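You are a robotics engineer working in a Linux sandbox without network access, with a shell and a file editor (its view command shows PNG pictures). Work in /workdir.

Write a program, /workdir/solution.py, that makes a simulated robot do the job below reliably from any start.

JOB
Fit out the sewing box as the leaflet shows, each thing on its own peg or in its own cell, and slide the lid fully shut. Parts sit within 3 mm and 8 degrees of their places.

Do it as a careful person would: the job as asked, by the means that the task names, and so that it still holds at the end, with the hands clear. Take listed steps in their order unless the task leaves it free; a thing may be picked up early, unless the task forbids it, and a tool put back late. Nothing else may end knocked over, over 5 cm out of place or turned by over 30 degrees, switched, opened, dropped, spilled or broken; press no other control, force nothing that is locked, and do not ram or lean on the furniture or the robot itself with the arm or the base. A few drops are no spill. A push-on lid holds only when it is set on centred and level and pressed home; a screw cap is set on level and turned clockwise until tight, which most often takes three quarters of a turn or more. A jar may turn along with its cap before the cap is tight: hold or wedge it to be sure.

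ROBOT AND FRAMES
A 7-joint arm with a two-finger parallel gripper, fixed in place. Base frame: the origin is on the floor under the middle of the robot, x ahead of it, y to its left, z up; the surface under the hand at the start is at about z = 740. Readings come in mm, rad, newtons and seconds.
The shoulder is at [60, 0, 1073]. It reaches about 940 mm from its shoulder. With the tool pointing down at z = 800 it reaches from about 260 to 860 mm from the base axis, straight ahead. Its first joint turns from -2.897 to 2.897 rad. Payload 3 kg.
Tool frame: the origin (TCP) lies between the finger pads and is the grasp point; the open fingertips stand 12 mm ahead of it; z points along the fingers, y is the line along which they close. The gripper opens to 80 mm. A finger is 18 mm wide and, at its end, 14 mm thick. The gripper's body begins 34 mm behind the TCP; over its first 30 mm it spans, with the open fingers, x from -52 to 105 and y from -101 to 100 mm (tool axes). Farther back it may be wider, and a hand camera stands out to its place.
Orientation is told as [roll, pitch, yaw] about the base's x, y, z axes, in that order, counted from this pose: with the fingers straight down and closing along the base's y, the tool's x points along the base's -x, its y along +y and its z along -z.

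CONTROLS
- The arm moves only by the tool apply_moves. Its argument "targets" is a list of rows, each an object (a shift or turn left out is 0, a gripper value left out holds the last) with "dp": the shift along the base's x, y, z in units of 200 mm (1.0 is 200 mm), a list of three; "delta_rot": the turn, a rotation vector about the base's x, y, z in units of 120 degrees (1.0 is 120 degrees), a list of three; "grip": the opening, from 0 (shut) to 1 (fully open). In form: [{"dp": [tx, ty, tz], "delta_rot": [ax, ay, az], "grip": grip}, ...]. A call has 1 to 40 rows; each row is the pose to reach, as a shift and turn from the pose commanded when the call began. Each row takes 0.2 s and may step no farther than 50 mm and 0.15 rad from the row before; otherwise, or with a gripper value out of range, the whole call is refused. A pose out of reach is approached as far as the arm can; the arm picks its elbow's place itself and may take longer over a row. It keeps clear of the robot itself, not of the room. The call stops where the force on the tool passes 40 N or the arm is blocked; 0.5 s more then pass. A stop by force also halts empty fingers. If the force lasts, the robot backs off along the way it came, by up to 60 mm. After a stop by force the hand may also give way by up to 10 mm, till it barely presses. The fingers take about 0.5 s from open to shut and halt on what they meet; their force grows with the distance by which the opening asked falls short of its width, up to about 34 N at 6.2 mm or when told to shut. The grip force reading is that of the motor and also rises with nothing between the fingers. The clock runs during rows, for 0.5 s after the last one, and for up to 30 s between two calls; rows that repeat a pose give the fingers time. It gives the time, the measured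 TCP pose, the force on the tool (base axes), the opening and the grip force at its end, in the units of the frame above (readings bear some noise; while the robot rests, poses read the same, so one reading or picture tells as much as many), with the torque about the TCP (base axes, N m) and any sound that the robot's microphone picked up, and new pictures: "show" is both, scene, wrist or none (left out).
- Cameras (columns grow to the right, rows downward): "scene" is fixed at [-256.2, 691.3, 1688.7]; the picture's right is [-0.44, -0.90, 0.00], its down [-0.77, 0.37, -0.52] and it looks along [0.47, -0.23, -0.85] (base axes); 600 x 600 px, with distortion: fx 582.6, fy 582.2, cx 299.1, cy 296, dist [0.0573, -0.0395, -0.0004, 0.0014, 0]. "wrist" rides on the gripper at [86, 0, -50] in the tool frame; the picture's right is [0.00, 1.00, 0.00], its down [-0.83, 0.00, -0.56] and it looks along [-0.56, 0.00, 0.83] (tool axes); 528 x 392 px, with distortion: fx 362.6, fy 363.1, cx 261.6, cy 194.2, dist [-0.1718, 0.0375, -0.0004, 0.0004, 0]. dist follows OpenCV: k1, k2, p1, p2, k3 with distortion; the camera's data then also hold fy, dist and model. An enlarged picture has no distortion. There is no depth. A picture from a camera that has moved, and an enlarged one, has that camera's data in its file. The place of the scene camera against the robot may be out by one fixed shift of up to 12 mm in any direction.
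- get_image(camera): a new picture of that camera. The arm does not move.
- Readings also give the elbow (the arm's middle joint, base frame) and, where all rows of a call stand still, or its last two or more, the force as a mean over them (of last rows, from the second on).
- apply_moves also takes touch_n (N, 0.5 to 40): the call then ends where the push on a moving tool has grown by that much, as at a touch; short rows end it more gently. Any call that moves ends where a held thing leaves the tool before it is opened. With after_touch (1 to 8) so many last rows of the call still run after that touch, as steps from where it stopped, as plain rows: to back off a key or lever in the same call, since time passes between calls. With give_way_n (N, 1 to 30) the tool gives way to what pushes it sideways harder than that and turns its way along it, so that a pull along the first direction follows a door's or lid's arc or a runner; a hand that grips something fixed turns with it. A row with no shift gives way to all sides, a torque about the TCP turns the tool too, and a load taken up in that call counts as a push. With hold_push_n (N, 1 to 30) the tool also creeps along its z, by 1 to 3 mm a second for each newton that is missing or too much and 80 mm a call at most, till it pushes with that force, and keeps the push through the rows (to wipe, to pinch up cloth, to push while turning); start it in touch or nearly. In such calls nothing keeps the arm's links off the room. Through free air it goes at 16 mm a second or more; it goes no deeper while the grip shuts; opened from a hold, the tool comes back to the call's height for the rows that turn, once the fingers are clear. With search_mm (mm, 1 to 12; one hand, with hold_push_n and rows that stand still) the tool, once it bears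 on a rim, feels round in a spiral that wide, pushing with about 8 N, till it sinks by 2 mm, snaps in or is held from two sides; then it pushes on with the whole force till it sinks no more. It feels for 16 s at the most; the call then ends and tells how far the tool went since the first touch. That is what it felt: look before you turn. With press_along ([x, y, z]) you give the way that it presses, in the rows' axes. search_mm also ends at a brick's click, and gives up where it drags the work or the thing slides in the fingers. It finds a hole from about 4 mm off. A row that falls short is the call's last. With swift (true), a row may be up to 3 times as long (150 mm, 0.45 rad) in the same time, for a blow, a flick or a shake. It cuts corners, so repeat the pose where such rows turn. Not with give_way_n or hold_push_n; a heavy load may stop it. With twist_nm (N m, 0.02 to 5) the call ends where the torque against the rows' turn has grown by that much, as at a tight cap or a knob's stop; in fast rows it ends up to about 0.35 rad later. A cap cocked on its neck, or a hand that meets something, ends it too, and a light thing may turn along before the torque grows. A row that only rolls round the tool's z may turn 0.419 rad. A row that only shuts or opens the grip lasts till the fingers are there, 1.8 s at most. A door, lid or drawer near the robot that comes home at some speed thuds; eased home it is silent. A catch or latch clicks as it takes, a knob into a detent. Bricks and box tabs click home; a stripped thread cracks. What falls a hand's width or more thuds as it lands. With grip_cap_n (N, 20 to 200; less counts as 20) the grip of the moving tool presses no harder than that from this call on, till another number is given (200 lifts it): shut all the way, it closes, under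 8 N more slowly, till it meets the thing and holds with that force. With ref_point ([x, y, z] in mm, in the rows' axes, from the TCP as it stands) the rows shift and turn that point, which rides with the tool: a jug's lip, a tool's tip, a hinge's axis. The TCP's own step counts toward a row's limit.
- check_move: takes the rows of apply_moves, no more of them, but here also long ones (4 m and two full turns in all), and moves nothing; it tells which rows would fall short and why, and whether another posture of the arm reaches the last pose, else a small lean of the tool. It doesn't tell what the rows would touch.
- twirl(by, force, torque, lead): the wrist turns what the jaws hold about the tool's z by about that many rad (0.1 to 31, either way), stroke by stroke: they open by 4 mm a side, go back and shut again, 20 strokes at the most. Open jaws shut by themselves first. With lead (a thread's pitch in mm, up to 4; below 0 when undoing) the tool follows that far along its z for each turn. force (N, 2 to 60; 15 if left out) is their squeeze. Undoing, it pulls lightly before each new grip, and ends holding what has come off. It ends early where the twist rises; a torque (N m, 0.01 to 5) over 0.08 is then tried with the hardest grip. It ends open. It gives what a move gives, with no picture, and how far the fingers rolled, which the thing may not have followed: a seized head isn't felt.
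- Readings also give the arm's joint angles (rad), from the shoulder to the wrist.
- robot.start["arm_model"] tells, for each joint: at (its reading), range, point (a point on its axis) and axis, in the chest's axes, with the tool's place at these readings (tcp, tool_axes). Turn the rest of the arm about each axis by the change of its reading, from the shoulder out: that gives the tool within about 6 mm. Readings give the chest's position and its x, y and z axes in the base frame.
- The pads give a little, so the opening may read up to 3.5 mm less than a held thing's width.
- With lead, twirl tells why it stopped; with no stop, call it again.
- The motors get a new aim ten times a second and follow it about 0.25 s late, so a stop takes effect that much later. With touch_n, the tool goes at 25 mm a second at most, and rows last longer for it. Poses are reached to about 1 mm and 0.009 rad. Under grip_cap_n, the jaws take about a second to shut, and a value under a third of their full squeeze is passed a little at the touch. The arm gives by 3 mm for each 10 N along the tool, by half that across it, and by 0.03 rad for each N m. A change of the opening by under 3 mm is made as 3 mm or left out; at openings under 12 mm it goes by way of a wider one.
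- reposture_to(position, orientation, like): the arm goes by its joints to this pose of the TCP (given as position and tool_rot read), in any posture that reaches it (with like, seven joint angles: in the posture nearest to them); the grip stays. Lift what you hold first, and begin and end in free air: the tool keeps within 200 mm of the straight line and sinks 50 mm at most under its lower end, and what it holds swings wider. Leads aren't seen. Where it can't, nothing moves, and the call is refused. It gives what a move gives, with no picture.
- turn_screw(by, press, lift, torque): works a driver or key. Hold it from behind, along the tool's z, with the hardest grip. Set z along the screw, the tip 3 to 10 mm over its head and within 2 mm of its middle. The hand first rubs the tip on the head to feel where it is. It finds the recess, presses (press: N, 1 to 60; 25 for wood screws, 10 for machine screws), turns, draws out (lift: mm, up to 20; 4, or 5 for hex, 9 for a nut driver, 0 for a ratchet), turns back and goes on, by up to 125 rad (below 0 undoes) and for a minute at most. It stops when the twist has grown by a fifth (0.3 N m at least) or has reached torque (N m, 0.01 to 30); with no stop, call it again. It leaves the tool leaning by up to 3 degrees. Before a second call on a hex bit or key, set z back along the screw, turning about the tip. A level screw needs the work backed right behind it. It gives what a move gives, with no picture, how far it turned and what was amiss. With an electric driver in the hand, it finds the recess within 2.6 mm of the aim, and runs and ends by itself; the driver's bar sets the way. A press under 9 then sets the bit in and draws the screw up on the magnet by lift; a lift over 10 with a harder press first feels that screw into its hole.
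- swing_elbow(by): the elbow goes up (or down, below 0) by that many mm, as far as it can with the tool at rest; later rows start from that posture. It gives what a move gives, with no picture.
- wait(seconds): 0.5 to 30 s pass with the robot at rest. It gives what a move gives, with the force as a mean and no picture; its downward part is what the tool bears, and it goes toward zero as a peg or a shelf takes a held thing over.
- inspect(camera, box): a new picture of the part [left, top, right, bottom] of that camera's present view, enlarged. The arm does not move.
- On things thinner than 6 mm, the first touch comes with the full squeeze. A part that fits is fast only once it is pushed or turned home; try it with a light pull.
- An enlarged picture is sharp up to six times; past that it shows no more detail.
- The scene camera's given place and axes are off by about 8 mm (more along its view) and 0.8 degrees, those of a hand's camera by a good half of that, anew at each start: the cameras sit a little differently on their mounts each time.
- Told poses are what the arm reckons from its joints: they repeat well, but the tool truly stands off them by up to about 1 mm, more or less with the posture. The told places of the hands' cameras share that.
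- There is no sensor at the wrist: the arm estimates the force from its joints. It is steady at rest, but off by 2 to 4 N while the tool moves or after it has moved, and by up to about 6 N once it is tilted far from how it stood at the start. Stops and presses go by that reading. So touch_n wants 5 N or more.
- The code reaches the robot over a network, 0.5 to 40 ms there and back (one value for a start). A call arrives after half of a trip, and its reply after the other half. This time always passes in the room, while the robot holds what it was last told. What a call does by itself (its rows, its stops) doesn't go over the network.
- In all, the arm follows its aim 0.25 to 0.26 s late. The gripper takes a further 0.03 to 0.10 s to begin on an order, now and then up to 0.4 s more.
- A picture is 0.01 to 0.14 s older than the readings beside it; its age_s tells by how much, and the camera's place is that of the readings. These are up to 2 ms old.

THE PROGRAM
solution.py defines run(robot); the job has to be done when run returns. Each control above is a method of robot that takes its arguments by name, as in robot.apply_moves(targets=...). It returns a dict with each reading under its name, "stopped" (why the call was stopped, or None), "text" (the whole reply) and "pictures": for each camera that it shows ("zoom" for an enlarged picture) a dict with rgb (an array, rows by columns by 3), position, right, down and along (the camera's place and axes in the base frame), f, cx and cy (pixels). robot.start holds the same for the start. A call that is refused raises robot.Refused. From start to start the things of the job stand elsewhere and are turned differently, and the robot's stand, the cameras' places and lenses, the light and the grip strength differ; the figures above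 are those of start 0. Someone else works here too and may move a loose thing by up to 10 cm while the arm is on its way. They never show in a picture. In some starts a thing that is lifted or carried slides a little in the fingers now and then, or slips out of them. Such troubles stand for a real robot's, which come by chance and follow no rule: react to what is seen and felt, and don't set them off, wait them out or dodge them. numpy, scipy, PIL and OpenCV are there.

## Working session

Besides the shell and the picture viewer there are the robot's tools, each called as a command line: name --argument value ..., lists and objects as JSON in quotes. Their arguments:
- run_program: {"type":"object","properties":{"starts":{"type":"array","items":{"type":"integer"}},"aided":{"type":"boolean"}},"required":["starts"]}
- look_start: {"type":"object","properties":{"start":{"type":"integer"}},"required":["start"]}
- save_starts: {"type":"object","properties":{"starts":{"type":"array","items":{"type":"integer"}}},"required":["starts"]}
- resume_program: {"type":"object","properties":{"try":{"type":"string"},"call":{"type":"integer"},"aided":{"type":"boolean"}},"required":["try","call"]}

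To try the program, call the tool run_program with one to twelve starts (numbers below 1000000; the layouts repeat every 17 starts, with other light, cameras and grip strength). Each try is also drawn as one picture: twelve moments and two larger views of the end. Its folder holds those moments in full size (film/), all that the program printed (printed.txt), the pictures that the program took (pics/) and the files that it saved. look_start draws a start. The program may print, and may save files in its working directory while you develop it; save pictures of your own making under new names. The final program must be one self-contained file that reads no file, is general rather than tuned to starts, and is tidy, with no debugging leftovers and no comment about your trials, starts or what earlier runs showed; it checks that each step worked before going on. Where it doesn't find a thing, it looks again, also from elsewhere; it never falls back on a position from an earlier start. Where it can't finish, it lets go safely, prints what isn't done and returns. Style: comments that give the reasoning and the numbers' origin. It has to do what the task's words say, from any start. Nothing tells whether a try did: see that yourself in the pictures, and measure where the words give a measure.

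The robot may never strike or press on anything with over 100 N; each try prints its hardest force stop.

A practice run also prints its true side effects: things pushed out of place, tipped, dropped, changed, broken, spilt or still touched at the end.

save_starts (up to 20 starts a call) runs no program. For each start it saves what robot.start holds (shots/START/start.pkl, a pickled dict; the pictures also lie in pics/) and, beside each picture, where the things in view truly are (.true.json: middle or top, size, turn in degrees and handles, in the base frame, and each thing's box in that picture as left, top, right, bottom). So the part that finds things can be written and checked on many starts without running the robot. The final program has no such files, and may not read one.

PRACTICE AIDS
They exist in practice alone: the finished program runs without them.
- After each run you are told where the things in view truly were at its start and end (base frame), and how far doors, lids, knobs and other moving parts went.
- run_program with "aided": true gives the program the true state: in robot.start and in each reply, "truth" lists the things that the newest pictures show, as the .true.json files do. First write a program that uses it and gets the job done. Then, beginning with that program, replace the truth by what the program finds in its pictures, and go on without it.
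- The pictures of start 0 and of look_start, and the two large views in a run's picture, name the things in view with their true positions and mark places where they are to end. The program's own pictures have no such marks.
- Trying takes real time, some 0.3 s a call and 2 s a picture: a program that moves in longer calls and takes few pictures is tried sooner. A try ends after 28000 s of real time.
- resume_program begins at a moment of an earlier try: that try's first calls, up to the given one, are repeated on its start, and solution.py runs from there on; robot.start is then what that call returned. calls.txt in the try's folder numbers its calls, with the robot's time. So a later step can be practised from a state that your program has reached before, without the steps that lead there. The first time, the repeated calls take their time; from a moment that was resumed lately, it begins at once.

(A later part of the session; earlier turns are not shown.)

```bash
cd /workdir; ls -la . src dev exp runs | head -100; wc -l src/*.py dev/*.py exp/*.py
```

```text
.:
total 60
drwxr-xr-x 12 agent agent 4096 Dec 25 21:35 .
drwxr-xr-x 22 root  root  4096 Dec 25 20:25 ..
drwx------  3 agent agent 4096 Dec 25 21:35 .config
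drwxr-xr-x  2 agent agent 4096 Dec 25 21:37 dev
drwxr-xr-x  2 agent agent 4096 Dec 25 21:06 exp
drwxr-xr-x  2 agent agent 4096 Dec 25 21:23 meas
-rw-r--r--  1 agent agent  749 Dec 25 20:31 mont.py
drwxr-xr-x  2 agent agent 4096 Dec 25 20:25 pics
drwxr-xr-x 27 agent agent 4096 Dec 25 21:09 runs
drwxr-xr-x 19 agent agent 4096 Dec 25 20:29 shots
-rw-r--r--  1 agent agent 5343 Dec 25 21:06 solution.py
drwxr-xr-x  2 agent agent 4096 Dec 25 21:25 src
drwxr-xr-x  3 agent agent 4096 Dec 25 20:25 start0
drwxr-xr-x  2 agent agent 4096 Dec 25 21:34 v

dev:
total 424
drwxr-xr-x  2 agent agent   4096 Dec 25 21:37 .
drwxr-xr-x 12 agent agent   4096 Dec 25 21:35 ..
-rw-r--r--  1 agent agent   5630 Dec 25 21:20 cal.pkl
-rw-r--r--  1 agent agent   1116 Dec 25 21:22 cal15.pkl
-rw-r--r--  1 agent agent    585 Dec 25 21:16 chk.py
-rw-r--r--  1 agent agent   1424 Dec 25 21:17 lib.py
-rw-r--r--  1 agent agent    686 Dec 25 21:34 o1.txt
-rw-r--r--  1 agent agent    643 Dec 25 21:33 o2.txt
-rw-r--r--  1 agent agent 377260 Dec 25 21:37 prof.out
-rw-r--r--  1 agent agent    805 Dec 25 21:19 t1.py
-rw-r--r--  1 agent agent   2267 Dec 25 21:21 t2.py
-rw-r--r--  1 agent agent    898 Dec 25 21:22 t3.py
-rw-r--r--  1 agent agent   1917 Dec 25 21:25 t4.py

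exp:
total 32
drwxr-xr-x  2 agent agent 4096 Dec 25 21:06 .
drwxr-xr-x 12 agent agent 4096 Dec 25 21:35 ..
-rw-r--r--  1 agent agent 2898 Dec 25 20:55 base.py
-rw-r--r--  1 agent agent 1091 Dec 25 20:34 e1.py
-rw-r--r--  1 agent agent 1164 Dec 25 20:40 e2.py
-rw-r--r--  1 agent agent 2264 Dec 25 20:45 e3.py
-rw-r--r--  1 agent agent 2466 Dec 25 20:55 e4.py
-rw-r--r--  1 agent agent 2445 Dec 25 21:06 e5.py

runs:
total 108
drwxr-xr-x 27 agent agent 4096 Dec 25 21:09 .
drwxr-xr-x 12 agent agent 4096 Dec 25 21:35 ..
drwxr-xr-x  3 agent agent 4096 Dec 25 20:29 002_start1
drwxr-xr-x  4 agent agent 4096 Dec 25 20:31 003_start0
drwxr-xr-x  4 agent agent 4096 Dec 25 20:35 004_start0
drwxr-xr-x  4 agent agent 4096 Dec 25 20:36 005_start0
drwxr-xr-x  4 agent agent 4096 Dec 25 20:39 006_start0
drwxr-xr-x  4 agent agent 4096 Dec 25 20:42 007_start0
drwxr-xr-x  4 agent agent 4096 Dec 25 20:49 008_start0
drwxr-xr-x  4 agent agent 4096 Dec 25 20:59 009_start15
drwxr-xr-x  4 agent agent 4096 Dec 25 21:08 010_start17
drwxr-xr-x  4 agent agent 4096 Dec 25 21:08 010_start18
drwxr-xr-x  4 agent agent 4096 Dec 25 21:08 010_start19
drwxr-xr-x  4 agent agent 4096 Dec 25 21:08 010_start20
drwxr-xr-x  4 agent agent 4096 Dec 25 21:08 010_start21
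drwxr-xr-x  4 agent agent 4096 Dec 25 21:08 010_start22
drwxr-xr-x  4 agent agent 4096 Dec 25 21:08 010_start23
drwxr-xr-x  4 agent agent 4096 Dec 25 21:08 010_start24
drwxr-xr-x  4 agent agent 4096 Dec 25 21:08 010_start25
drwxr-xr-x  4 agent agent 4096 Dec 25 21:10 011_start26
drwxr-xr-x  4 agent agent 4096 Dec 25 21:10 011_start27
drwxr-xr-x  4 agent agent 4096 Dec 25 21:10 011_start28
drwxr-xr-x  4 agent agent 4096 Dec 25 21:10 011_start29
drwxr-xr-x  4 agent agent 4096 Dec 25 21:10 011_start30
drwxr-xr-x  4 agent agent 4096 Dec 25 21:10 011_start31
drwxr-xr-x  4 agent agent 4096 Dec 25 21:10 011_start32
drwxr-xr-x  4 agent agent 4096 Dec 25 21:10 011_start33

src:
total 56
drwxr-xr-x  2 agent agent  4096 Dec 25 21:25 .
drwxr-xr-x 12 agent agent  4096 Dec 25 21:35 ..
-rw-r--r--  1 agent agent  2335 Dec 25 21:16 a_head.py
-rw-r--r--  1 agent agent 12918 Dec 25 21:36 b_shapes.py
-rw-r--r--  1 agent agent 14357 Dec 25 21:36 c_vision.py
-rw-r--r--  1 agent agent  8779 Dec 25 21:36 d_things.py
   85 src/a_head.py
  261 src/b_shapes.py
  292 src/c_vision.py
  164 src/d_things.py
   10 dev/chk.py
   29 dev/lib.py
   13 dev/t1.py
   34 dev/t2.py
   12 dev/t3.py
   25 dev/t4.py
   51 exp/base.py
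   24 exp/e1.py
   22 exp/e2.py
   39 exp/e3.py
   43 exp/e4.py
   39 exp/e5.py
 1143 total
```

```bash
cd /workdir; cat src/a_head.py src/b_shapes.py
```

```text
"""Fit out the sewing box as its leaflet shows and slide the lid shut.

Every thing is known by its shape.  The wrist camera is first calibrated on
the box; then each part is found by colour and outline, taken, measured again
in the fingers, and set in.  A part that lies on its side or too far out is
first stood up on a free spot of the board.  After each step a new picture has
to show the part in its place, or the step is done again.

Lengths are in mm and poses are 4 x 4 matrices.  Sizes are those of the kit's
parts, measured in enlarged pictures.
"""
import itertools
from functools import cached_property, lru_cache

import cv2
import numpy as np
from numpy.linalg import inv, norm
from scipy.spatial.transform import Rotation

X, Y, Z = np.eye(3)
RANDOM = np.random.default_rng(0)


# ---------------------------------------------------------------- geometry

def shift(x=0.0, y=0.0, z=0.0):
    pose = np.eye(4)
    pose[:3, 3] = x, y, z
    return pose


def turn(axis, degrees):
    pose = np.eye(4)
    pose[:3, :3] = Rotation.from_rotvec(np.radians(degrees) * axis).as_matrix()
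    return pose


def frame(x_axis, y_axis, z_axis, origin):
    """A pose from its axes, which are squared up as they may be rounded."""
    pose = shift(*origin)
    pose[:3, :3] = Rotation.from_matrix(np.c_[x_axis, y_axis, z_axis]).as_matrix()
    return pose


def carry(pose, points):
    return np.asarray(points, float) @ pose[:3, :3].T + pose[:3, 3]


def nudge(pose, step, about):
    """The pose shifted by step[:3] and turned by step[3:] (rad) about a point."""
    move = np.eye(4)
    move[:3, :3] = Rotation.from_rotvec(step[3:]).as_matrix()
    move[:3, 3] = about + step[:3] - move[:3, :3] @ about
    return move @ pose


def unit(v):
    v = np.asarray(v, float)
    return v / (norm(v, axis=-1, keepdims=True) + 1e-12)


def rotvec(start, end):
    return Rotation.from_matrix(end[:3, :3] @ start[:3, :3].T).as_rotvec()


def angle(a, b):
    return np.degrees(np.arccos(np.clip(unit(a) @ unit(b), -1, 1)))


def heading(v):
    return np.degrees(np.arctan2(v[1], v[0]))


def wrap(degrees):
    return (degrees + 180) % 360 - 180


def ramp(values, zero, one):
    return np.clip((values - zero) / (one - zero), 0, 1)


def grid(*axes):
    return np.stack(np.meshgrid(*axes, indexing="ij"), -1).reshape(-1, len(axes))


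# ------------------------------------------------------------------ shapes

class Shape:
    """A thing as bricks and turned bodies, with z = 0 at its foot and z up.

    Edges are kept as samples: point, direction, the normals of the two faces
    that meet there, and whether the edge shows when both faces do.
    """

    def __init__(self, step):
        self.step = step
        self.edges = np.zeros((0, 13))
        self.flanks = np.zeros((0, 5))      # x, y, radius, z, slope on turned bodies
        self.solids = np.zeros((0, 7))      # low corner, high corner, 1 if round

    def line(self, a, b, face, other, sharp=True):
        a, b = np.array(a, float), np.array(b, float)
        count = max(1, round(norm(b - a) / self.step))
        points = a + np.outer((np.arange(count) + 0.5) / count, b - a)
        rest = np.tile(np.r_[unit(b - a), face, other, sharp], (count, 1))
        self.edges = np.vstack([self.edges, np.c_[points, rest]])
        return self

    def ring(self, radius, z, at=(0, 0), face=(0, 1), other=(0, 1), sharp=True):
        """A circle; its faces' normals are given as (outward, upward)."""
        count = max(10, round(2 * np.pi * radius / self.step))
        t = np.arange(count) * 2 * np.pi / count
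        out = np.c_[np.cos(t), np.sin(t), 0 * t]
        samples = np.c_[radius * out + [*at, z], np.cross(Z, out), face[0] * out + face[1] * Z,
                        other[0] * out + other[1] * Z, np.full(count, sharp)]
        self.edges = np.vstack([self.edges, samples])
        return self

    def solid(self, xs, ys, zs, is_round=False):
        spans = np.sort([xs, ys, zs])
        self.solids = np.vstack([self.solids, np.r_[spans[:, 0], spans[:, 1], is_round]])
        return self

    def brick(self, xs, ys, zs):
        spans, axes = np.sort([xs, ys, zs]).astype(float), np.eye(3)
        for i, p, q in itertools.product(range(3), (0, 1), (0, 1)):
            j, k = (i + 1) % 3, (i + 2) % 3
            base = spans[j, p] * axes[j] + spans[k, q] * axes[k]
            self.line(base + spans[i, 0] * axes[i], base + spans[i, 1] * axes[i],
                      (2 * p - 1) * axes[j], (2 * q - 1) * axes[k])
        return self.solid(xs, ys, zs)

    def rib(self, place, foot, top):
        """One side of a groove for a divider; place(across, out, z) tells where it stands."""
        origin = np.array(place(0, 0, 0))
        across, out = place(1, 0, 0) - origin, place(0, 1, 0) - origin
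        section = [(2.85, foot), (6.75, foot), (6.75, top), (4.3, top), (2.85, top - 4)]
        faces = [-Z, across, Z, unit(1.45 * Z - 4 * across), -across]
        for i, (a, z) in enumerate(section):
            b, next_z = section[(i + 1) % 5]
            self.line(place(a, 5, z), place(b, 5, next_z), out, faces[i])
            self.line(place(a, 0, z), place(a, 5, z), faces[i - 1], faces[i], i < 4)
        for a, z in ((2.85, top - 4), (4.3, top)):
            self.solid(*np.c_[place(a, 0, foot), place(6.75, 5, z)])
        return self

    def lathe(self, profile, at=(0, 0), smooth=()):
        """A turned body from (radius, z) points, foot first; smooth ones are no creases."""
        faces = [(0, -1)]
        for (r0, z0), (r1, z1) in itertools.pairwise(profile):
            faces.append(unit([z1 - z0, r0 - r1]))
            if z1 > z0:
                count = max(1, round((z1 - z0) / self.step))
                self.flanks = np.vstack([self.flanks] + [
                    [*at, r0 + t * (r1 - r0), z0 + t * (z1 - z0), (r1 - r0) / (z1 - z0)]
                    for t in (np.arange(count) + 0.5) / count])
                r = min(r0, r1)
                self.solid((at[0] - r, at[0] + r), (at[1] - r, at[1] + r), (z0, z1), True)
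        faces.append((0, 1))
        for i, (radius, z) in enumerate(profile):
            self.ring(radius, z, at, faces[i], faces[i + 1], i not in smooth)
        return self

    @cached_property
    def middle(self):
        return (self.solids[:, :3].min(0) + self.solids[:, 3:6].max(0)) / 2

    @cached_property
    def radius(self):
        return norm(self.edges[:, :3] - self.middle, axis=1).max()

    @cached_property
    def core(self):
        """Points well inside, which show the thing's colour from every side."""
        sizes = self.solids[:, 3:6] - self.solids[:, :3]
        picks = RANDOM.choice(len(sizes), 120, p=sizes.prod(1) / sizes.prod(1).sum())
        room = np.maximum(sizes[picks] / 2 - 1.5, 0)
        room[:, :2] *= np.where(self.solids[picks, 6:] > 0, 0.7, 1)
        return self.solids[picks, :3] + sizes[picks] / 2 + room * RANDOM.uniform(-1, 1, (120, 3))

    def holds(self, points, slack=0.0):
        """Which points lie in the shape, or within slack of it."""
        enter, leave = self.spans(points, Z[None], -slack)
        return ((enter < 0) & (leave > 0)).any(1)

    @lru_cache(maxsize=3000)
    def sketch(self, direction):
        """A few samples of the outline from a rounded direction, for a quick search."""
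        points, ways, _ = self.outline(self.middle + 300 * unit(direction))
        few = RANDOM.permutation(len(points))[:int(60 + self.radius)]
        return np.array([points[few], points[few] + 0.1 * ways[few]])

    def spans(self, points, ways, skin):
        """Where each line enters and leaves each solid, shrunk by skin."""
        low, high = self.solids[:, :3] + skin, self.solids[:, 3:6] - skin
        ways = np.where(abs(ways) < 1e-6, 1e-6, ways)
        enter, leave = -np.inf, np.inf
        for i in range(3):
            a = (low[:, i] - points[:, i, None]) / ways[:, i, None]
            b = (high[:, i] - points[:, i, None]) / ways[:, i, None]
            enter, leave = np.maximum(enter, np.minimum(a, b)), np.minimum(leave, np.maximum(a, b))
        turned = self.solids[:, 6] > 0
        if turned.any():
            off = points[:, None, :2] - (low + high)[turned, :2] / 2
            a = (ways[:, :2] ** 2).sum(1)[:, None]
            b = (off * ways[:, None, :2]).sum(2)
            c = (off ** 2).sum(2) - ((high - low)[turned, 0] / 2) ** 2
            root = np.sqrt(np.maximum(b * b - a * c, 0))
            enter[:, turned] = np.maximum(enter[:, turned], (-b - root) / a)
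            leave[:, turned] = np.minimum(leave[:, turned], (-b + root) / a)
        return enter, leave

    def hides(self, points, eye, skin=0.15):
        enter, leave = self.spans(points, unit(eye - points), skin)
        reach = norm(eye - points, axis=1)[:, None]
        return ((leave > enter + 1e-6) & (leave > 0.6) & (enter < reach)).any(1)

    def outline(self, eye):
        """The edges seen from eye: points, directions, and outward normals,
        which are zero except on the outer contour."""
        e = self.edges
        sight = eye - e[:, :3]
        front, other = (e[:, 6:9] * sight).sum(1) > 0, (e[:, 9:12] * sight).sum(1) > 0
        rows = np.c_[e[:, :6], (e[:, 6:9] + e[:, 9:12]) * (front != other)[:, None]]
        rows = [rows[(front != other) | (front & (e[:, 12] > 0))]]
        # A turned body's contour runs where its surface is edge-on to the eye.
        x, y, r, z, slope = self.flanks.T
        cosine = (r + slope * (eye[2] - z)) / (np.hypot(eye[0] - x, eye[1] - y) + 1e-9)
        for side in (-1, 1):
            t = np.arctan2(eye[1] - y, eye[0] - x) + side * np.arccos(np.clip(cosine, -1, 1))
            c, s = np.cos(t), np.sin(t)
            along = unit(np.c_[slope * c, slope * s, np.ones_like(t)])
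            rows.append(np.c_[x + r * c, y + r * s, z, along, c, s, -slope][abs(cosine) < 1])
        rows = np.vstack(rows)
        enter, leave = self.spans(rows[:, :3], unit(eye - rows[:, :3]), 0.15)
        crossed = leave > enter + 1e-6
        rows[crossed.any(1), 6:] = 0
        rows = rows[~(crossed & (leave > 0.6)).any(1)]
        return rows[:, :3], rows[:, 3:6], rows[:, 6:]


# The box's own frame: x toward the open end, y toward the pegs at the back.
FLOOR, SILL, RIM, GROOVE = 6.0, 49.5, 59.0, (49.5, 53.5)
PEG_XS, PEG_Y, POST_X, POST_SEAT, PEG_TOP = (-84, -42, 0, 42), 43.0, 84.0, 22.0, 33.7
LONG_Y, SHORT_X, CELL_Y, DIVIDER_HEIGHT = 15.0, 37.0, -27.5, 34.0
PINS, BLOCK_TOP, PIN_TOP = [(x, y) for y in (19, -19) for x in (-15.5, 15.5)], 17.0, 29.0
KNOB_X, LID_HALF = 48.0, 115.5
BOARD_HALF, BOARD_HEIGHT = (360.0, 185.0), 9.0
SLOT_XS, SLOT_FLOOR = (-50, 0, 50), 6.0


def box_shape():
    box = Shape(3.0)
    for s in (-1, 1):
        box.line((-118, s * 75.5, RIM), (118, s * 75.5, RIM), Z, s * Y)
        box.line((-110, s * 67.5, RIM), (118, s * 67.5, RIM), Z, -s * Y)
        box.line((-110, s * 67.5, FLOOR), (110, s * 67.5, FLOOR), Z, -s * Y)
        box.line((s * 110, -67.5, FLOOR), (s * 110, 67.5, FLOOR), Z, -s * X)
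        box.line((-118, s * 75.5, 0), (118, s * 75.5, 0), -Z, s * Y)
        box.line((s * 118, -75.5, 0), (s * 118, 75.5, 0), -Z, s * X)
        box.line((118, s * 67.5, RIM), (118, s * 75.5, RIM), Z, X)
        box.line((-114 + s * 4, -67.5, RIM), (-114 + s * 4, 67.5, RIM), Z, s * X)
        box.line((114 + s * 4, -67.5, SILL), (114 + s * 4, 67.5, SILL), Z, s * X)
        box.solid((-118, 118), (s * 67.5, s * 75.5), (0, RIM))
        box.solid((s * 110, s * 118), (-75.5, 75.5), (0, SILL if s > 0 else RIM))
        for t in (-1, 1):
            box.line((t * 118, s * 75.5, 0), (t * 118, s * 75.5, SILL), t * X, s * Y, False)
            box.rib(lambda across, out, z, s=s, t=t: (s * (110 - out), LONG_Y + t * across, z), FLOOR, 39.5)
            box.rib(lambda across, out, z, s=s, t=t: (s * SHORT_X + t * across, out - 67.5, z), FLOOR, 39.5)
    for x in PEG_XS:
        box.lathe([(3, FLOOR), (3, PEG_TOP - 3), (1.8, PEG_TOP)], (x, PEG_Y), smooth=(1,))
    box.lathe([(11, FLOOR), (11, POST_SEAT), (5.5, POST_SEAT), (5.5, 32), (3.5, 36)],
              (POST_X, PEG_Y), smooth=(3,))
    return box.solid((-118, 118), (-75.5, 75.5), (0, FLOOR))


def spool_shape(flange, thread, height, lip, bore):
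    spool = Shape(1.5).lathe([(flange, 0), (flange, lip), (thread, lip), (thread, height - lip),
                              (flange, height - lip), (flange, height)], smooth=(1, 2, 3, 4))
    return spool.ring(bore, height).ring(bore, 0, face=(0, -1), other=(0, -1))


def divider_shape(half, ribs):
    """A 5 mm plate bevelled all round; rib pairs on its -y face open in a funnel at the top."""
    divider, top = Shape(2.5), DIVIDER_HEIGHT
    for s, t in itertools.product((-1, 1), repeat=2):
        z, bevel, corner = top / 2 * (1 + t), unit([0, s * 2.3, t * 0.9]), unit([t, s, 0])
        divider.line((-half, s * 1.6, z), (half, s * 1.6, z), t * Z, bevel)
        divider.line((-half, s * 2.5, z - t * 2.3), (half, s * 2.5, z - t * 2.3), bevel, s * Y)
        divider.line((t * half, s * 1.6, 1), (t * half, s * 1.6, top - 1), t * X, corner, False)
        divider.line((t * (half - 0.9), s * 2.5, 1), (t * (half - 0.9), s * 2.5, top - 1), corner, s * Y, False)
        divider.line((s * half, -1.6, z), (s * half, 1.6, z), t * Z, s * X)
    divider.solid((0.9 - half, half - 0.9), (-2.5, 2.5), (2.3, top - 2.3))
    divider.solid((-half, half), (-1.6, 1.6), (0, top))
    divider.step = 1.5
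    for x, side in itertools.product(ribs, (-1, 1)):
        divider.rib(lambda across, out, z, x=x, side=side: (x + side * across, -2.5 - out, z), 0, top - 0.5)
    return divider


def block_shape():
    block = Shape(2.0).brick((-28, 28), (-33, 33), (0, BLOCK_TOP))
    for pin in PINS:
        block.lathe([(2.6, BLOCK_TOP), (2.6, PIN_TOP - 2), (1.7, PIN_TOP)], pin, smooth=(1,))
    return block


def rack_shape():
    rack = Shape(3.0)
    ends = [-70] + [x + side * 3.4 for x in SLOT_XS for side in (-1, 1)] + [70]
    for xs in zip(ends[::2], ends[1::2]):
        rack.brick(xs, (-22, 22), (0, 18.3))
    return rack.solid((-70, 70), (-22, 22), (0, SLOT_FLOOR))


def lid_shape():
    """The clear plate hides nothing and hardly shows: strip and knob tell its pose."""
    lid = Shape(2.0).brick((107.7, LID_HALF), (-66.3, 66.3), (3, 10))
    return lid.lathe([(8.7, 3), (8.7, 11.4), (11.9, 11.4), (11.9, 22.1), (11, 23.4)],
                     (KNOB_X, 0), smooth=(1, 4))


def board_shape():
    board = Shape(8.0)
    x, y = BOARD_HALF
    for s in (-1, 1):
        board.line((-x, s * y, BOARD_HEIGHT), (x, s * y, BOARD_HEIGHT), Z, s * Y)
        board.line((s * x, -y, BOARD_HEIGHT), (s * x, y, BOARD_HEIGHT), Z, s * X)
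    return board.solid((-x, x), (-y, y), (0, BOARD_HEIGHT))


def thimble_shape():
    thimble = Shape(1.2).lathe([(8.85, 0), (8.85, 3.2), (8.35, 3.2), (7.6, 16), (7, 19), (5, 20.8)],
                               smooth=(1, 2, 3, 4))
    return thimble.ring(7.3, 0, face=(0, -1), other=(0, -1))


def tape_shape():
    return Shape(2.0).lathe([(22, 0), (25, 3), (25, 15), (22, 18)]).ring(7, 18)


def cushion_shape():
    return Shape(2.0).lathe([(24.8, 0), (24.8, 13.7), (22, 13.7), (24.6, 19), (24.2, 24), (22, 29),
                             (16.5, 33), (8, 35.7)], smooth=(2, 3, 4, 5, 6, 7))
```

```bash
cd /workdir; cat src/c_vision.py src/d_things.py
```

```text
# ---------------------------------------------------------------- pictures

# The wrist camera in the tool frame, as the robot's description gives it.
MOUNT = frame(Y, (-0.827, 0, -0.5622), (-0.5622, 0, 0.827), (86, 0, -50))

# Hue from, hue to (degrees) and least saturation, once the board is given its
# usual blue.  Taken from pictures of the kit, with room for shade and glare.
COLOURS = {
    "board": (192, 236, 0.17), "pink": (300, 346, 0.28), "orange": (5, 31, 0.60),
    "green": (100, 175, 0.30), "purple": (243, 290, 0.32), "brass": (35, 66, 0.48),
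    "yellow": (39, 62, 0.45), "red": (345, 372, 0.45), "wood": (20, 46, 0.17),
    "brown": (-25, 38, 0.20),
}
BOARD_BLUE = np.array([0.725, 0.99, 1.32])


def finger_shape(opening):
    """Pads, shanks and mounts of both fingers in the tool frame, a little oversize."""
    fingers = Shape(1)
    for s in (-1, 1):
        for low, high, top, bottom in ((-0.5, 16, -8, 13.5), (4, 22, -16, -8), (9, 28, -40, -16)):
            fingers.solid((-11, 11), (s * (opening / 2 + low), s * (opening / 2 + high)), (top, bottom))
    return fingers


@lru_cache(maxsize=2)
def lens_maps(fx, fy, cx, cy, dist, width, height):
    """Maps that take the distortion out, on a canvas 40 px wider all round."""
    told = np.array([[fx, 0, cx], [0, fy, cy], [0, 0, 1]])
    plain = np.array([[fx, 0, cx + 40], [0, fx, cy + 40], [0, 0, 1]])
    return cv2.initUndistortRectifyMap(told, np.array(dist), None, plain,
                                       (width + 80, height + 80), cv2.CV_32FC1)


def sample(image, pixels):
    """The image's values at the nearest pixels."""
    u = np.clip(np.rint(pixels[..., 0]).astype(int), 0, image.shape[1] - 1)
    v = np.clip(np.rint(pixels[..., 1]).astype(int), 0, image.shape[0] - 1)
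    return image[v, u]


class Camera:
    """What has been learned about a camera: its mount's error and its colour cast."""

    def __init__(self):
        self.error = np.eye(4)
        self.gains = np.ones(3)

    def balance(self, pictures):
        pixels = np.vstack([p["rgb"][::4, ::4].reshape(-1, 3) for p in pictures]).astype(float)
        blue = pixels[(pixels[:, 2] > 1.25 * pixels[:, 0] + 5) & (pixels[:, 1] > pixels[:, 0])]
        if len(blue) > 200:
            tint = np.median(blue / blue.mean(1, keepdims=True), axis=0)
            self.gains = BOARD_BLUE / tint


class View:
    """One picture, free of distortion, with the pose that it was taken from."""

    def __init__(self, picture, camera, opening=None):
        self.camera = camera
        self.told = frame(picture["right"], picture["down"], picture["along"], picture["position"])
        self.tool = self.told @ inv(MOUNT)
        self.fingers = None if opening is None else finger_shape(opening)
        self.f, self.centre = picture["f"], np.array([picture["cx"], picture["cy"]])
        self.rgb = picture["rgb"]
        height, width = self.rgb.shape[:2]
        rows, columns = np.indices((height, width))
        if "dist" in picture:
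            columns, rows = lens_maps(self.f, picture["fy"], *self.centre, tuple(picture["dist"]),
                                      width, height)
            self.rgb = cv2.remap(self.rgb, columns, rows, cv2.INTER_CUBIC, borderMode=cv2.BORDER_REPLICATE)
            self.centre = self.centre + 40
        self.valid = (columns > 2) & (columns < width - 3) & (rows > 2) & (rows < height - 3)
        self.valid[[0, -1]] = self.valid[:, [0, -1]] = False
        self.masks = {}

    @property
    def pose(self):
        return self.told @ self.camera.error

    @property
    def eye(self):
        return self.pose[:3, 3]

    def project(self, points):
        pose = self.pose
        local = (points - pose[:3, 3]) @ pose[:3, :3]
        return self.f * local[..., :2] / np.maximum(local[..., 2:], 1) + self.centre

    def meet(self, pixels, z):
        """Where the lines of sight through these pixels reach height z."""
        rays = np.c_[(pixels - self.centre) / self.f, np.ones(len(pixels))] @ self.pose[:3, :3].T
        return self.eye + rays * (z - self.eye[2]) / np.minimum(rays[:, 2:], -1e-3)

    def scale(self, point):
        """Pixels per mm at a point."""
        return self.f / max((point - self.eye) @ self.pose[:3, 2], 20)

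    def sees(self, points, cover=()):
        """Which points are in the picture and behind neither fingers nor cover."""
        seen = sample(self.valid, self.project(points))
        screens = [(thing.shape, thing.pose) for thing in cover]
        for shape, pose in screens + [(self.fingers, self.tool)] * bool(self.fingers):
            if not seen.any():
                break
            back = inv(pose)
            local, eye = carry(back, points[seen]), carry(back, self.eye)
            if shape is self.fingers or (norm(np.cross(unit(local - eye), shape.middle - eye), axis=1)
                                         < shape.radius).any():
                seen[seen] = ~shape.hides(local, eye)
        return seen

    @cached_property
    def tones(self):
        """The picture with the root taken, so that edges in shade count too."""
        return cv2.GaussianBlur(np.sqrt(self.rgb.astype(np.float32) + 4), (0, 0), 0.7)

    def mask(self, colour):
        """How much each pixel has this colour, from 0 to 255."""
        if colour not in self.masks:
            rgb = cv2.GaussianBlur(self.rgb, (0, 0), 0.8) * self.camera.gains.astype(np.float32)
            hue, saturation, _ = cv2.split(cv2.cvtColor(rgb, cv2.COLOR_RGB2HSV))
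            if colour == "cream":
                share = (1 - self.mask("board") / 255) * ramp(saturation, 0.42, 0.28)
            else:
                low, high, least = COLOURS[colour]
                off = abs(wrap(hue - (low + high) / 2)) - (high - low) / 2
                share = ramp(off, 3, -3) * ramp(saturation, least - 0.06, least + 0.06)
            self.masks[colour] = (255 * share).astype(np.uint8)
        return self.masks[colour]

    @cached_property
    def plain_board(self):
        """Pixels well inside the board, whose printed grid is no edge of a thing."""
        board = cv2.morphologyEx(self.mask("board"), cv2.MORPH_CLOSE, np.ones((3, 3)))
        return cv2.erode(board, np.ones((5, 5))) > 200

    @cached_property
    def grain(self):
        """Edge normals as complex numbers of twice their angle, for a quick search."""
        gx, gy = (cv2.Sobel(self.tones, cv2.CV_32F, *order, scale=1 / 8) for order in ((1, 0), (0, 1)))
        xx, yy, xy = (gx * gx).sum(2), (gy * gy).sum(2), (gx * gy).sum(2)
        power = xx + yy
        weight = ~self.plain_board / (power + 0.5 * cv2.GaussianBlur(power, (0, 0), 1.5) + 0.08)
        both = cv2.GaussianBlur(np.dstack([xx - yy, 2 * xy]) * weight[..., None], (0, 0), 1.0)
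        return both.view(np.complex64)[..., 0]

    def edges_across(self, pixels, normals, reach, most):
        """The strongest edges within reach along each normal: offsets (px) and weights."""
        offsets = np.arange(-np.ceil(reach) - 1, np.ceil(reach) + 1.1, 0.5)
        spots = pixels[:, None] + normals[:, None] * offsets[:, None]
        aside = 1.3 * (normals @ [[0, 1], [-1, 0]])[:, None]
        left, middle, right = (cv2.remap(self.tones, (spots + s * aside).astype(np.float32), None,
                                         cv2.INTER_LINEAR, borderMode=cv2.BORDER_REPLICATE)
                               for s in (-1, 0, 1))
        mean = (left + middle + right) / 3
        slope = norm(mean[:, 2:] - mean[:, :-2], axis=2)
        askew = norm(left - right, axis=2)[:, 2:-2] / 2.6
        before, peak, after = slope[:, :-2], slope[:, 1:-1], slope[:, 2:]
        where = offsets[2:-2] + 0.25 * (before - after) / np.minimum(before - 2 * peak + after, -1e-6)
        weight = peak ** 2 / (peak ** 2 + 4 * askew ** 2 + 0.05) * (0.6 + 0.4 * np.tanh(peak))
        weight *= (peak >= before) & (peak > after) & ~sample(self.plain_board, spots[:, 2:-2])
        best = np.argsort(-weight, axis=1)[:, :most]
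        weight = np.take_along_axis(weight, best, 1)
        return np.where(weight > 0, np.take_along_axis(where, best, 1), 0), weight


# ------------------------------------------------------------ fitting poses

class Match:
    """A shape's outline in one view, with the picture's edges found near it."""

    def __init__(self, view, shape, pose, cover, reach):
        points, ways, outward = shape.outline(carry(inv(pose), view.eye))
        points, ways = carry(pose, points), ways @ pose[:3, :3].T
        pixels = view.project(points)
        tangents = view.project(points + 0.1 * ways) - pixels
        centre = carry(pose, shape.middle)
        self.view, self.scale = view, view.scale(centre)
        keep = view.sees(points, cover) & (norm(tangents, axis=1) > 0.025 * self.scale)
        self.count = keep.sum()
        if not self.count:
            return
        self.pixels, self.points = pixels[keep], points[keep]
        normals = unit(tangents[keep]) @ [[0, 1], [-1, 0]]
        side = (view.project(self.points + 0.1 * outward[keep] @ pose[:3, :3].T) - self.pixels) * normals
        self.outward = normals * np.sign(side.sum(1).round(6))[:, None]
        span = max(2.0, reach * self.scale)
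        self.offsets, self.weights = view.edges_across(self.pixels, normals, span, 3 + int(span / 3))
        # How each sample moves along its normal (px) as the pose is nudged.
        axes = view.pose[:3, :3]
        local = (self.points - view.eye) @ axes
        pull = np.c_[normals, -(normals * local[:, :2]).sum(1) / local[:, 2]] * view.f / local[:, 2:]
        self.by_camera = -np.c_[pull, np.cross(local, pull)]
        pull = pull @ axes.T
        self.by_pose = np.c_[pull, np.cross(self.points - centre, pull)]

    def nearest(self, moved, width):
        """Each sample's likeliest edge after moving so far: its offset and weight."""
        weights = self.weights * np.exp(-0.5 * ((self.offsets - moved[:, None]) / width) ** 2)
        best = np.arange(self.count), weights.argmax(1)
        return self.offsets[best], weights[best]

    def width(self, mm):
        return np.hypot(0.6, mm * self.scale)


def match_all(views, shape, pose, cover, reach):
    matches = [Match(view, shape, pose, cover, reach) for view in views]
    return [match for match in matches if match.count]


def best_step(matches, spread, reach):
    """The nudge that lays the outline best on the edges, by shrinking random search.

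    Plain descent would catch on the wrong one of two parallel edges.
    """
    mean, root = np.zeros(6), np.eye(6)
    picks = [RANDOM.permutation(m.count)[:500 // len(matches)] for m in matches]
    for mm in reach * np.array([0.25, 0.18, 0.12, 0.08, 0.05, 0.04]):
        trials = mean + RANDOM.normal(size=(700, 6)) @ root.T
        score = -0.5 * (trials ** 2).sum(1)
        for m, pick in zip(matches, picks):
            pitch = m.width(mm) / 2
            bins = np.arange(-reach * m.scale - 4, reach * m.scale + 4, pitch)
            near = np.exp(-0.125 * ((m.offsets[pick, None] - bins[:, None]) / pitch) ** 2)
            table = (m.weights[pick, None] * near).max(2)
            moved = trials @ (m.by_pose[pick] @ spread).T
            index = np.clip(np.rint((moved - bins[0]) / pitch).astype(int), 0, len(bins) - 1)
            score += table[np.arange(len(pick)), index].sum(1)
        elite = trials[np.argsort(-score)[:30]]
        mean, root = elite[:10].mean(0), np.linalg.cholesky(1.5 * np.cov(elite.T) + 1e-4 * np.eye(6))
    return spread @ mean


def spread_of(shifts, degrees, along=np.eye(3), about=np.eye(3)):
    """How far a pose may be off, along three axes and about three, as a matrix."""
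    spread = np.zeros((6, 6))
    spread[:3, :3], spread[3:, 3:] = along * shifts, about * np.radians(degrees)
    return spread


def refine(shape, pose, views, spread, cover=()):
    """The pose near the given one that fits the views' edges best."""
    reach = min(16.0, 2.2 * max(norm(spread[:3], 2), shape.radius * norm(spread[3:], 2)))
    total = np.zeros(6)
    while reach > 2.5:
        matches = match_all(views, shape, pose, cover, reach)
        if not matches:
            return pose
        step = best_step(matches, spread * (1 if not total.any() else 0.3), reach)
        pose, total = nudge(pose, step, carry(pose, shape.middle)), total + step
        reach *= 0.3
    for mm in (0.6, 0.3, 0.2):
        matches = match_all(views, shape, pose, cover, 3 * mm)
        # Neighbouring samples err together, so each counts as good to 1.5 px only.
        prior = inv(spread @ spread.T) * 1.5 ** 2
        step = np.zeros(6)
        for _ in range(3):
            left, right = prior.copy(), -prior @ total
            for m in matches:
                offsets, weights = m.nearest(m.by_pose @ step, m.width(mm))
                left += m.by_pose.T * weights @ m.by_pose
                right += m.by_pose.T * weights @ offsets
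            step = np.linalg.solve(left, right)
        pose, total = nudge(pose, step, carry(pose, shape.middle)), total + step
    return pose


def calibrate(camera, shape, pose, views, cover=()):
    """Learn the camera's error on its mount from a thing seen with the hand turned
    in several ways; gives the thing's pose.  Each view is first fitted alone,
    because the error (up to about 10 mm and 0.8 degrees) puts them at odds."""
    alone = [refine(shape, pose, [view], spread_of(6, 1), cover) for view in views]
    prior = np.diag(np.r_[[30] * 3, [0.003, 0.003, 0.2], [10] * 3, [0.02] * 3] ** -2.0)
    for mm in (0.6, 0.6, 0.4, 0.3, 0.2):
        left, right, centre = prior.copy(), np.zeros(12), carry(pose, shape.middle)
        for view, own in zip(views, alone):
            for m in match_all([view], shape, own, cover, 3 * mm):
                offsets, weights = m.nearest(np.zeros(m.count), m.width(mm))
                offsets = offsets + m.by_pose @ np.r_[carry(own, shape.middle) - centre, rotvec(pose, own)]
                both = np.c_[m.by_pose, m.by_camera]
                left += both.T * weights @ both
                right += both.T * weights @ offsets
        step = np.linalg.solve(left, right)
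        pose = nudge(pose, step[:6], centre)
        camera.error = camera.error @ nudge(np.eye(4), step[6:], np.zeros(3))
        alone = [refine(shape, pose, [view], spread_of(1, 0.2), cover) for view in views]
    return pose


# ------------------------------------------------------------------ things

def stances(*rests):
    """Turns in which a thing may rest, from (axis, tilt, sweep, count): tilted so
    about that axis, then turned to count headings over sweep degrees."""
    return [turn(Z, sweep * i / count) @ turn(axis, tilt)
            for axis, tilt, sweep, count in rests for i in range(count)]


UPRIGHT = (X, 0, 0, 1)
SPOOL_STANCES = stances(UPRIGHT, (X, 22, 360, 8), (X, 44, 360, 12), (X, 70, 360, 12), (X, 90, 180, 12))


class Kind:
    """What a sort of thing looks like and how it may rest.

    wobble: how far (degrees, about its own axes) it may be from the nearest stance.
    twins: half turns that only its small details tell from the true pose.
    above: the height from which on it has its colour.
    """

    def __init__(self, name, shape, colour, rests, wobble=7, twins=(), above=0):
        self.name, self.shape, self.colour = name, shape, colour
        self.wobble, self.twins = wobble, twins
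        self.core = shape.core[shape.core[:, 2] > above][:40]
        self.stances = [shift(z=-carry(rest, shape.edges[:, :3])[:, 2].min()) @ rest for rest in rests]
        # For each stance a point near the middle, then a dozen more to test for colour.
        anchor = self.core[norm(self.core - shape.middle, axis=1).argmin()]
        self.probes = np.array([carry(stance, np.vstack([anchor, self.core[:12]])) for stance in self.stances])


def half_turn(axis, z=0.0):
    return shift(z=z) @ turn(axis, 180) @ shift(z=-z)


BOX = Kind("box", box_shape(), "brown", stances((X, 0, 180, 60)), (0.1, 0.1, 1.5), [half_turn(Z)], 20)
RACK = Kind("divider holder", rack_shape(), "wood", stances((X, 0, 180, 45)), (1, 1, 2))
LID = Kind("lid", lid_shape(), "brown", stances((X, 0, 360, 120)), (1.5, 1.5, 1.5))
LONG = Kind("long divider", divider_shape(109.5, (-SHORT_X, SHORT_X)), "wood",
            stances((X, 0, 180, 72), (X, -90, 180, 72)), (6, 2, 1.5),
            [half_turn(axis, DIVIDER_HEIGHT / 2) for axis in (X, Y, Z)])
SHORT = Kind("short divider", divider_shape(39.5, ()), "wood",
             stances((X, 0, 180, 36), (X, 90, 180, 30)), (5, 3, 3))
BLOCK = Kind("bobbin block", block_shape(), "wood", stances((X, 0, 180, 30)), 4)
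REELS = [Kind(f"{colour} reel", spool_shape(12.95, 12.1, 34, 2, 3.9), colour, SPOOL_STANCES)
         for colour in ("pink", "orange", "green", "purple")]
BOBBIN = Kind("bobbin", spool_shape(10.1, 9.3, 11.7, 1, 3.1), "cream", SPOOL_STANCES)
THIMBLE = Kind("thimble", thimble_shape(), "brass",
               stances(UPRIGHT, (X, 25, 360, 8), (X, 86, 360, 24), (X, 180, 0, 1)), 7,
               [half_turn(X, 10.4)])
TAPE = Kind("tape measure", tape_shape(), "yellow", stances(UPRIGHT, (X, 18, 360, 8), (X, 90, 180, 12)))
CUSHION = Kind("pincushion", cushion_shape(), "red", stances(UPRIGHT, (X, 18, 360, 8), (X, 90, 360, 16)),
               above=17)


class Thing:
    def __init__(self, kind, pose=None):
        self.kind, self.shape, self.pose = kind, kind.shape, pose

    @property
    def middle(self):
        return carry(self.pose, self.shape.middle)


def likeness(kind, pose, views, cover=()):
    """From 0 to 1, how well the views bear out such a thing at this pose: its edges
    are there, its colour fills it, and that colour ends at its contour."""
    edges, inside, outside = [], [], []
    for m in match_all(views, kind.shape, pose, cover, 1.0):
        edges.append(m.nearest(np.zeros(m.count), m.width(0.3))[1])
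        mask, core = m.view.mask(kind.colour), carry(pose, kind.core)
        inside.append(sample(mask, m.view.project(core[m.view.sees(core, cover)])) / 255)
        outside.append(1 - sample(mask, m.pixels + m.outward * (2 + m.scale))[m.outward.any(1)] / 255)
    if not edges:
        return 0.0
    edges, inside, outside = map(np.concatenate, (edges, inside, outside))
    if len(inside) < 8 or len(outside) < 5:
        return 0.0
    # A bobbin has the table's colour, so nothing is asked of its surroundings.
    apart = 1.0 if kind.colour == "cream" else 0.4 + 0.6 * outside.mean()
    return edges.sum() / (len(edges) + 10) * min(1.0, inside.mean() / 0.8) * apart


def propose(kind, view, level, allowed, cover):
    """Rough poses, with scores, where one view shows something like this kind
    resting at the given level; allowed(points) limits where."""
    mask, shape = view.mask(kind.colour), kind.shape
    scale = view.scale(view.meet(view.centre[None], level)[0])
    size = 2 * round(4 * scale) + 1
    seeds = (cv2.morphologyEx(mask, cv2.MORPH_CLOSE, np.ones((size, size))) > 128) & view.valid
    if kind.colour == "cream":
        # Colour doesn't single it out: ask for edges of many directions close together.
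        window = (3 * size, 3 * size)
        seeds &= cv2.blur(abs(view.grain), window) - norm(cv2.blur(
            np.dstack([view.grain.real, view.grain.imag]), window), axis=2) > 0.05
    stride = max(1, round(0.8 * shape.step * scale))
    pixels = np.argwhere(seeds[::stride, ::stride])[:, ::-1] * stride
    points = view.meet(pixels, level + shape.middle[2])
    keep = allowed(points)
    pixels = pixels[keep][view.sees(points[keep], cover)]

    def flat(offsets):
        return np.rint(offsets).astype(int) @ [1, mask.shape[1]]

    # Within a small tile of the picture, a moved thing is just a moved outline.
    tiles, found = (pixels // (64 * max(1, scale))) @ [1, 100], []
    for tile in np.unique(tiles):
        spots = pixels[tiles == tile]
        origin = spots.mean(0)
        anchors = view.meet(np.tile(origin, (len(kind.stances), 1)), level + kind.probes[:, 0, 2:])
        moves = anchors - kind.probes[:, 0]
        probes = flat(view.project(kind.probes[:, 1:] + moves[:, None]) - origin)
        filled = mask.take(flat(spots)[:, None] + probes[:, None], mode="clip").mean(2) / 255
        for i in np.nonzero(filled.max(1) > 0.7)[0]:
            pose, good = shift(*moves[i]) @ kind.stances[i], filled[i] > 0.7
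            sight = unit((view.eye - carry(pose, shape.middle)) @ pose[:3, :3])
            starts, ends = view.project(carry(pose, shape.sketch(tuple(np.rint(8 * sight)))))
            ways = unit(ends - starts) @ [1, 1j]
            grain = view.grain.take(flat(spots[good])[:, None] + flat(starts - origin), mode="clip")
            score = filled[i, good] * np.maximum(-(grain * ways.conj() ** 2).real, 0).mean(1)
            best = view.meet(spots[good][[score.argmax()]], anchors[i, 2])[0]
            found.append((score.max(), shift(*(best - anchors[i])) @ pose, view))
    return found


def best_twin(kind, pose, views, cover):
    """The pose or that twin of it which fits best, with its likeness."""
    poses = [pose] + [refine(kind.shape, pose @ twin, views, spread_of(0.8, 30 / kind.shape.radius), cover)
                      for twin in kind.twins]
    # Upside down is the less likely, so it has to fit clearly better.
    return max(((likeness(kind, p, views, cover) * (0.9 if p[2, 2] < -0.5 else 1), p) for p in poses),
               key=lambda pair: pair[0])


def search(kind, views, level, allowed, cover=(), tries=10):
    """Poses of things of this kind in the views, as (likeness, pose), best first."""
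    shape, found, tried = kind.shape, [], []
    rough = [guess for view in views for guess in propose(kind, view, level, allowed, cover)]
    rough.sort(key=lambda guess: -guess[0])
    for score, pose, view in rough:
        if len(tried) == tries or score < 0.4 * rough[0][0]:
            break
        middle = carry(pose, shape.middle)
        near = [other for other in tried if norm(carry(other, shape.middle) - middle) < 0.6 * shape.radius]
        if len(near) >= 4 or any(norm(rotvec(other, pose)) < 0.05 for other in near[1:]):
            continue
        tried.append(pose)
        seeing = [v for v in views if v.sees(carry(pose, kind.core), cover).mean() > 0.4]
        seeing = sorted(seeing, key=lambda v: (v is not view, -v.scale(middle)))[:4]
        # One view leaves the distance open: the thing may stand a board's height lower.
        sight = unit(middle - view.eye)
        across = unit(np.cross(sight, view.pose[:3, 0]))
        spread = spread_of((1.5, 1.5, 6), kind.wobble, np.c_[across, np.cross(sight, across), sight], pose[:3, :3])
        pose = refine(shape, pose, seeing, spread, cover)
        core = carry(pose, kind.core)
        if not any(thing.shape.holds(carry(inv(thing.pose), core)).mean() > 0.3 for thing in cover):
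            found.append(best_twin(kind, pose, seeing, cover))
    distinct = []
    for score, pose in sorted(found, key=lambda pair: -pair[0]):
        if not any(shape.holds(carry(inv(other) @ pose, kind.core), 2).mean() > 0.2 for _, other in distinct):
            distinct.append((score, pose))
    return distinct
```

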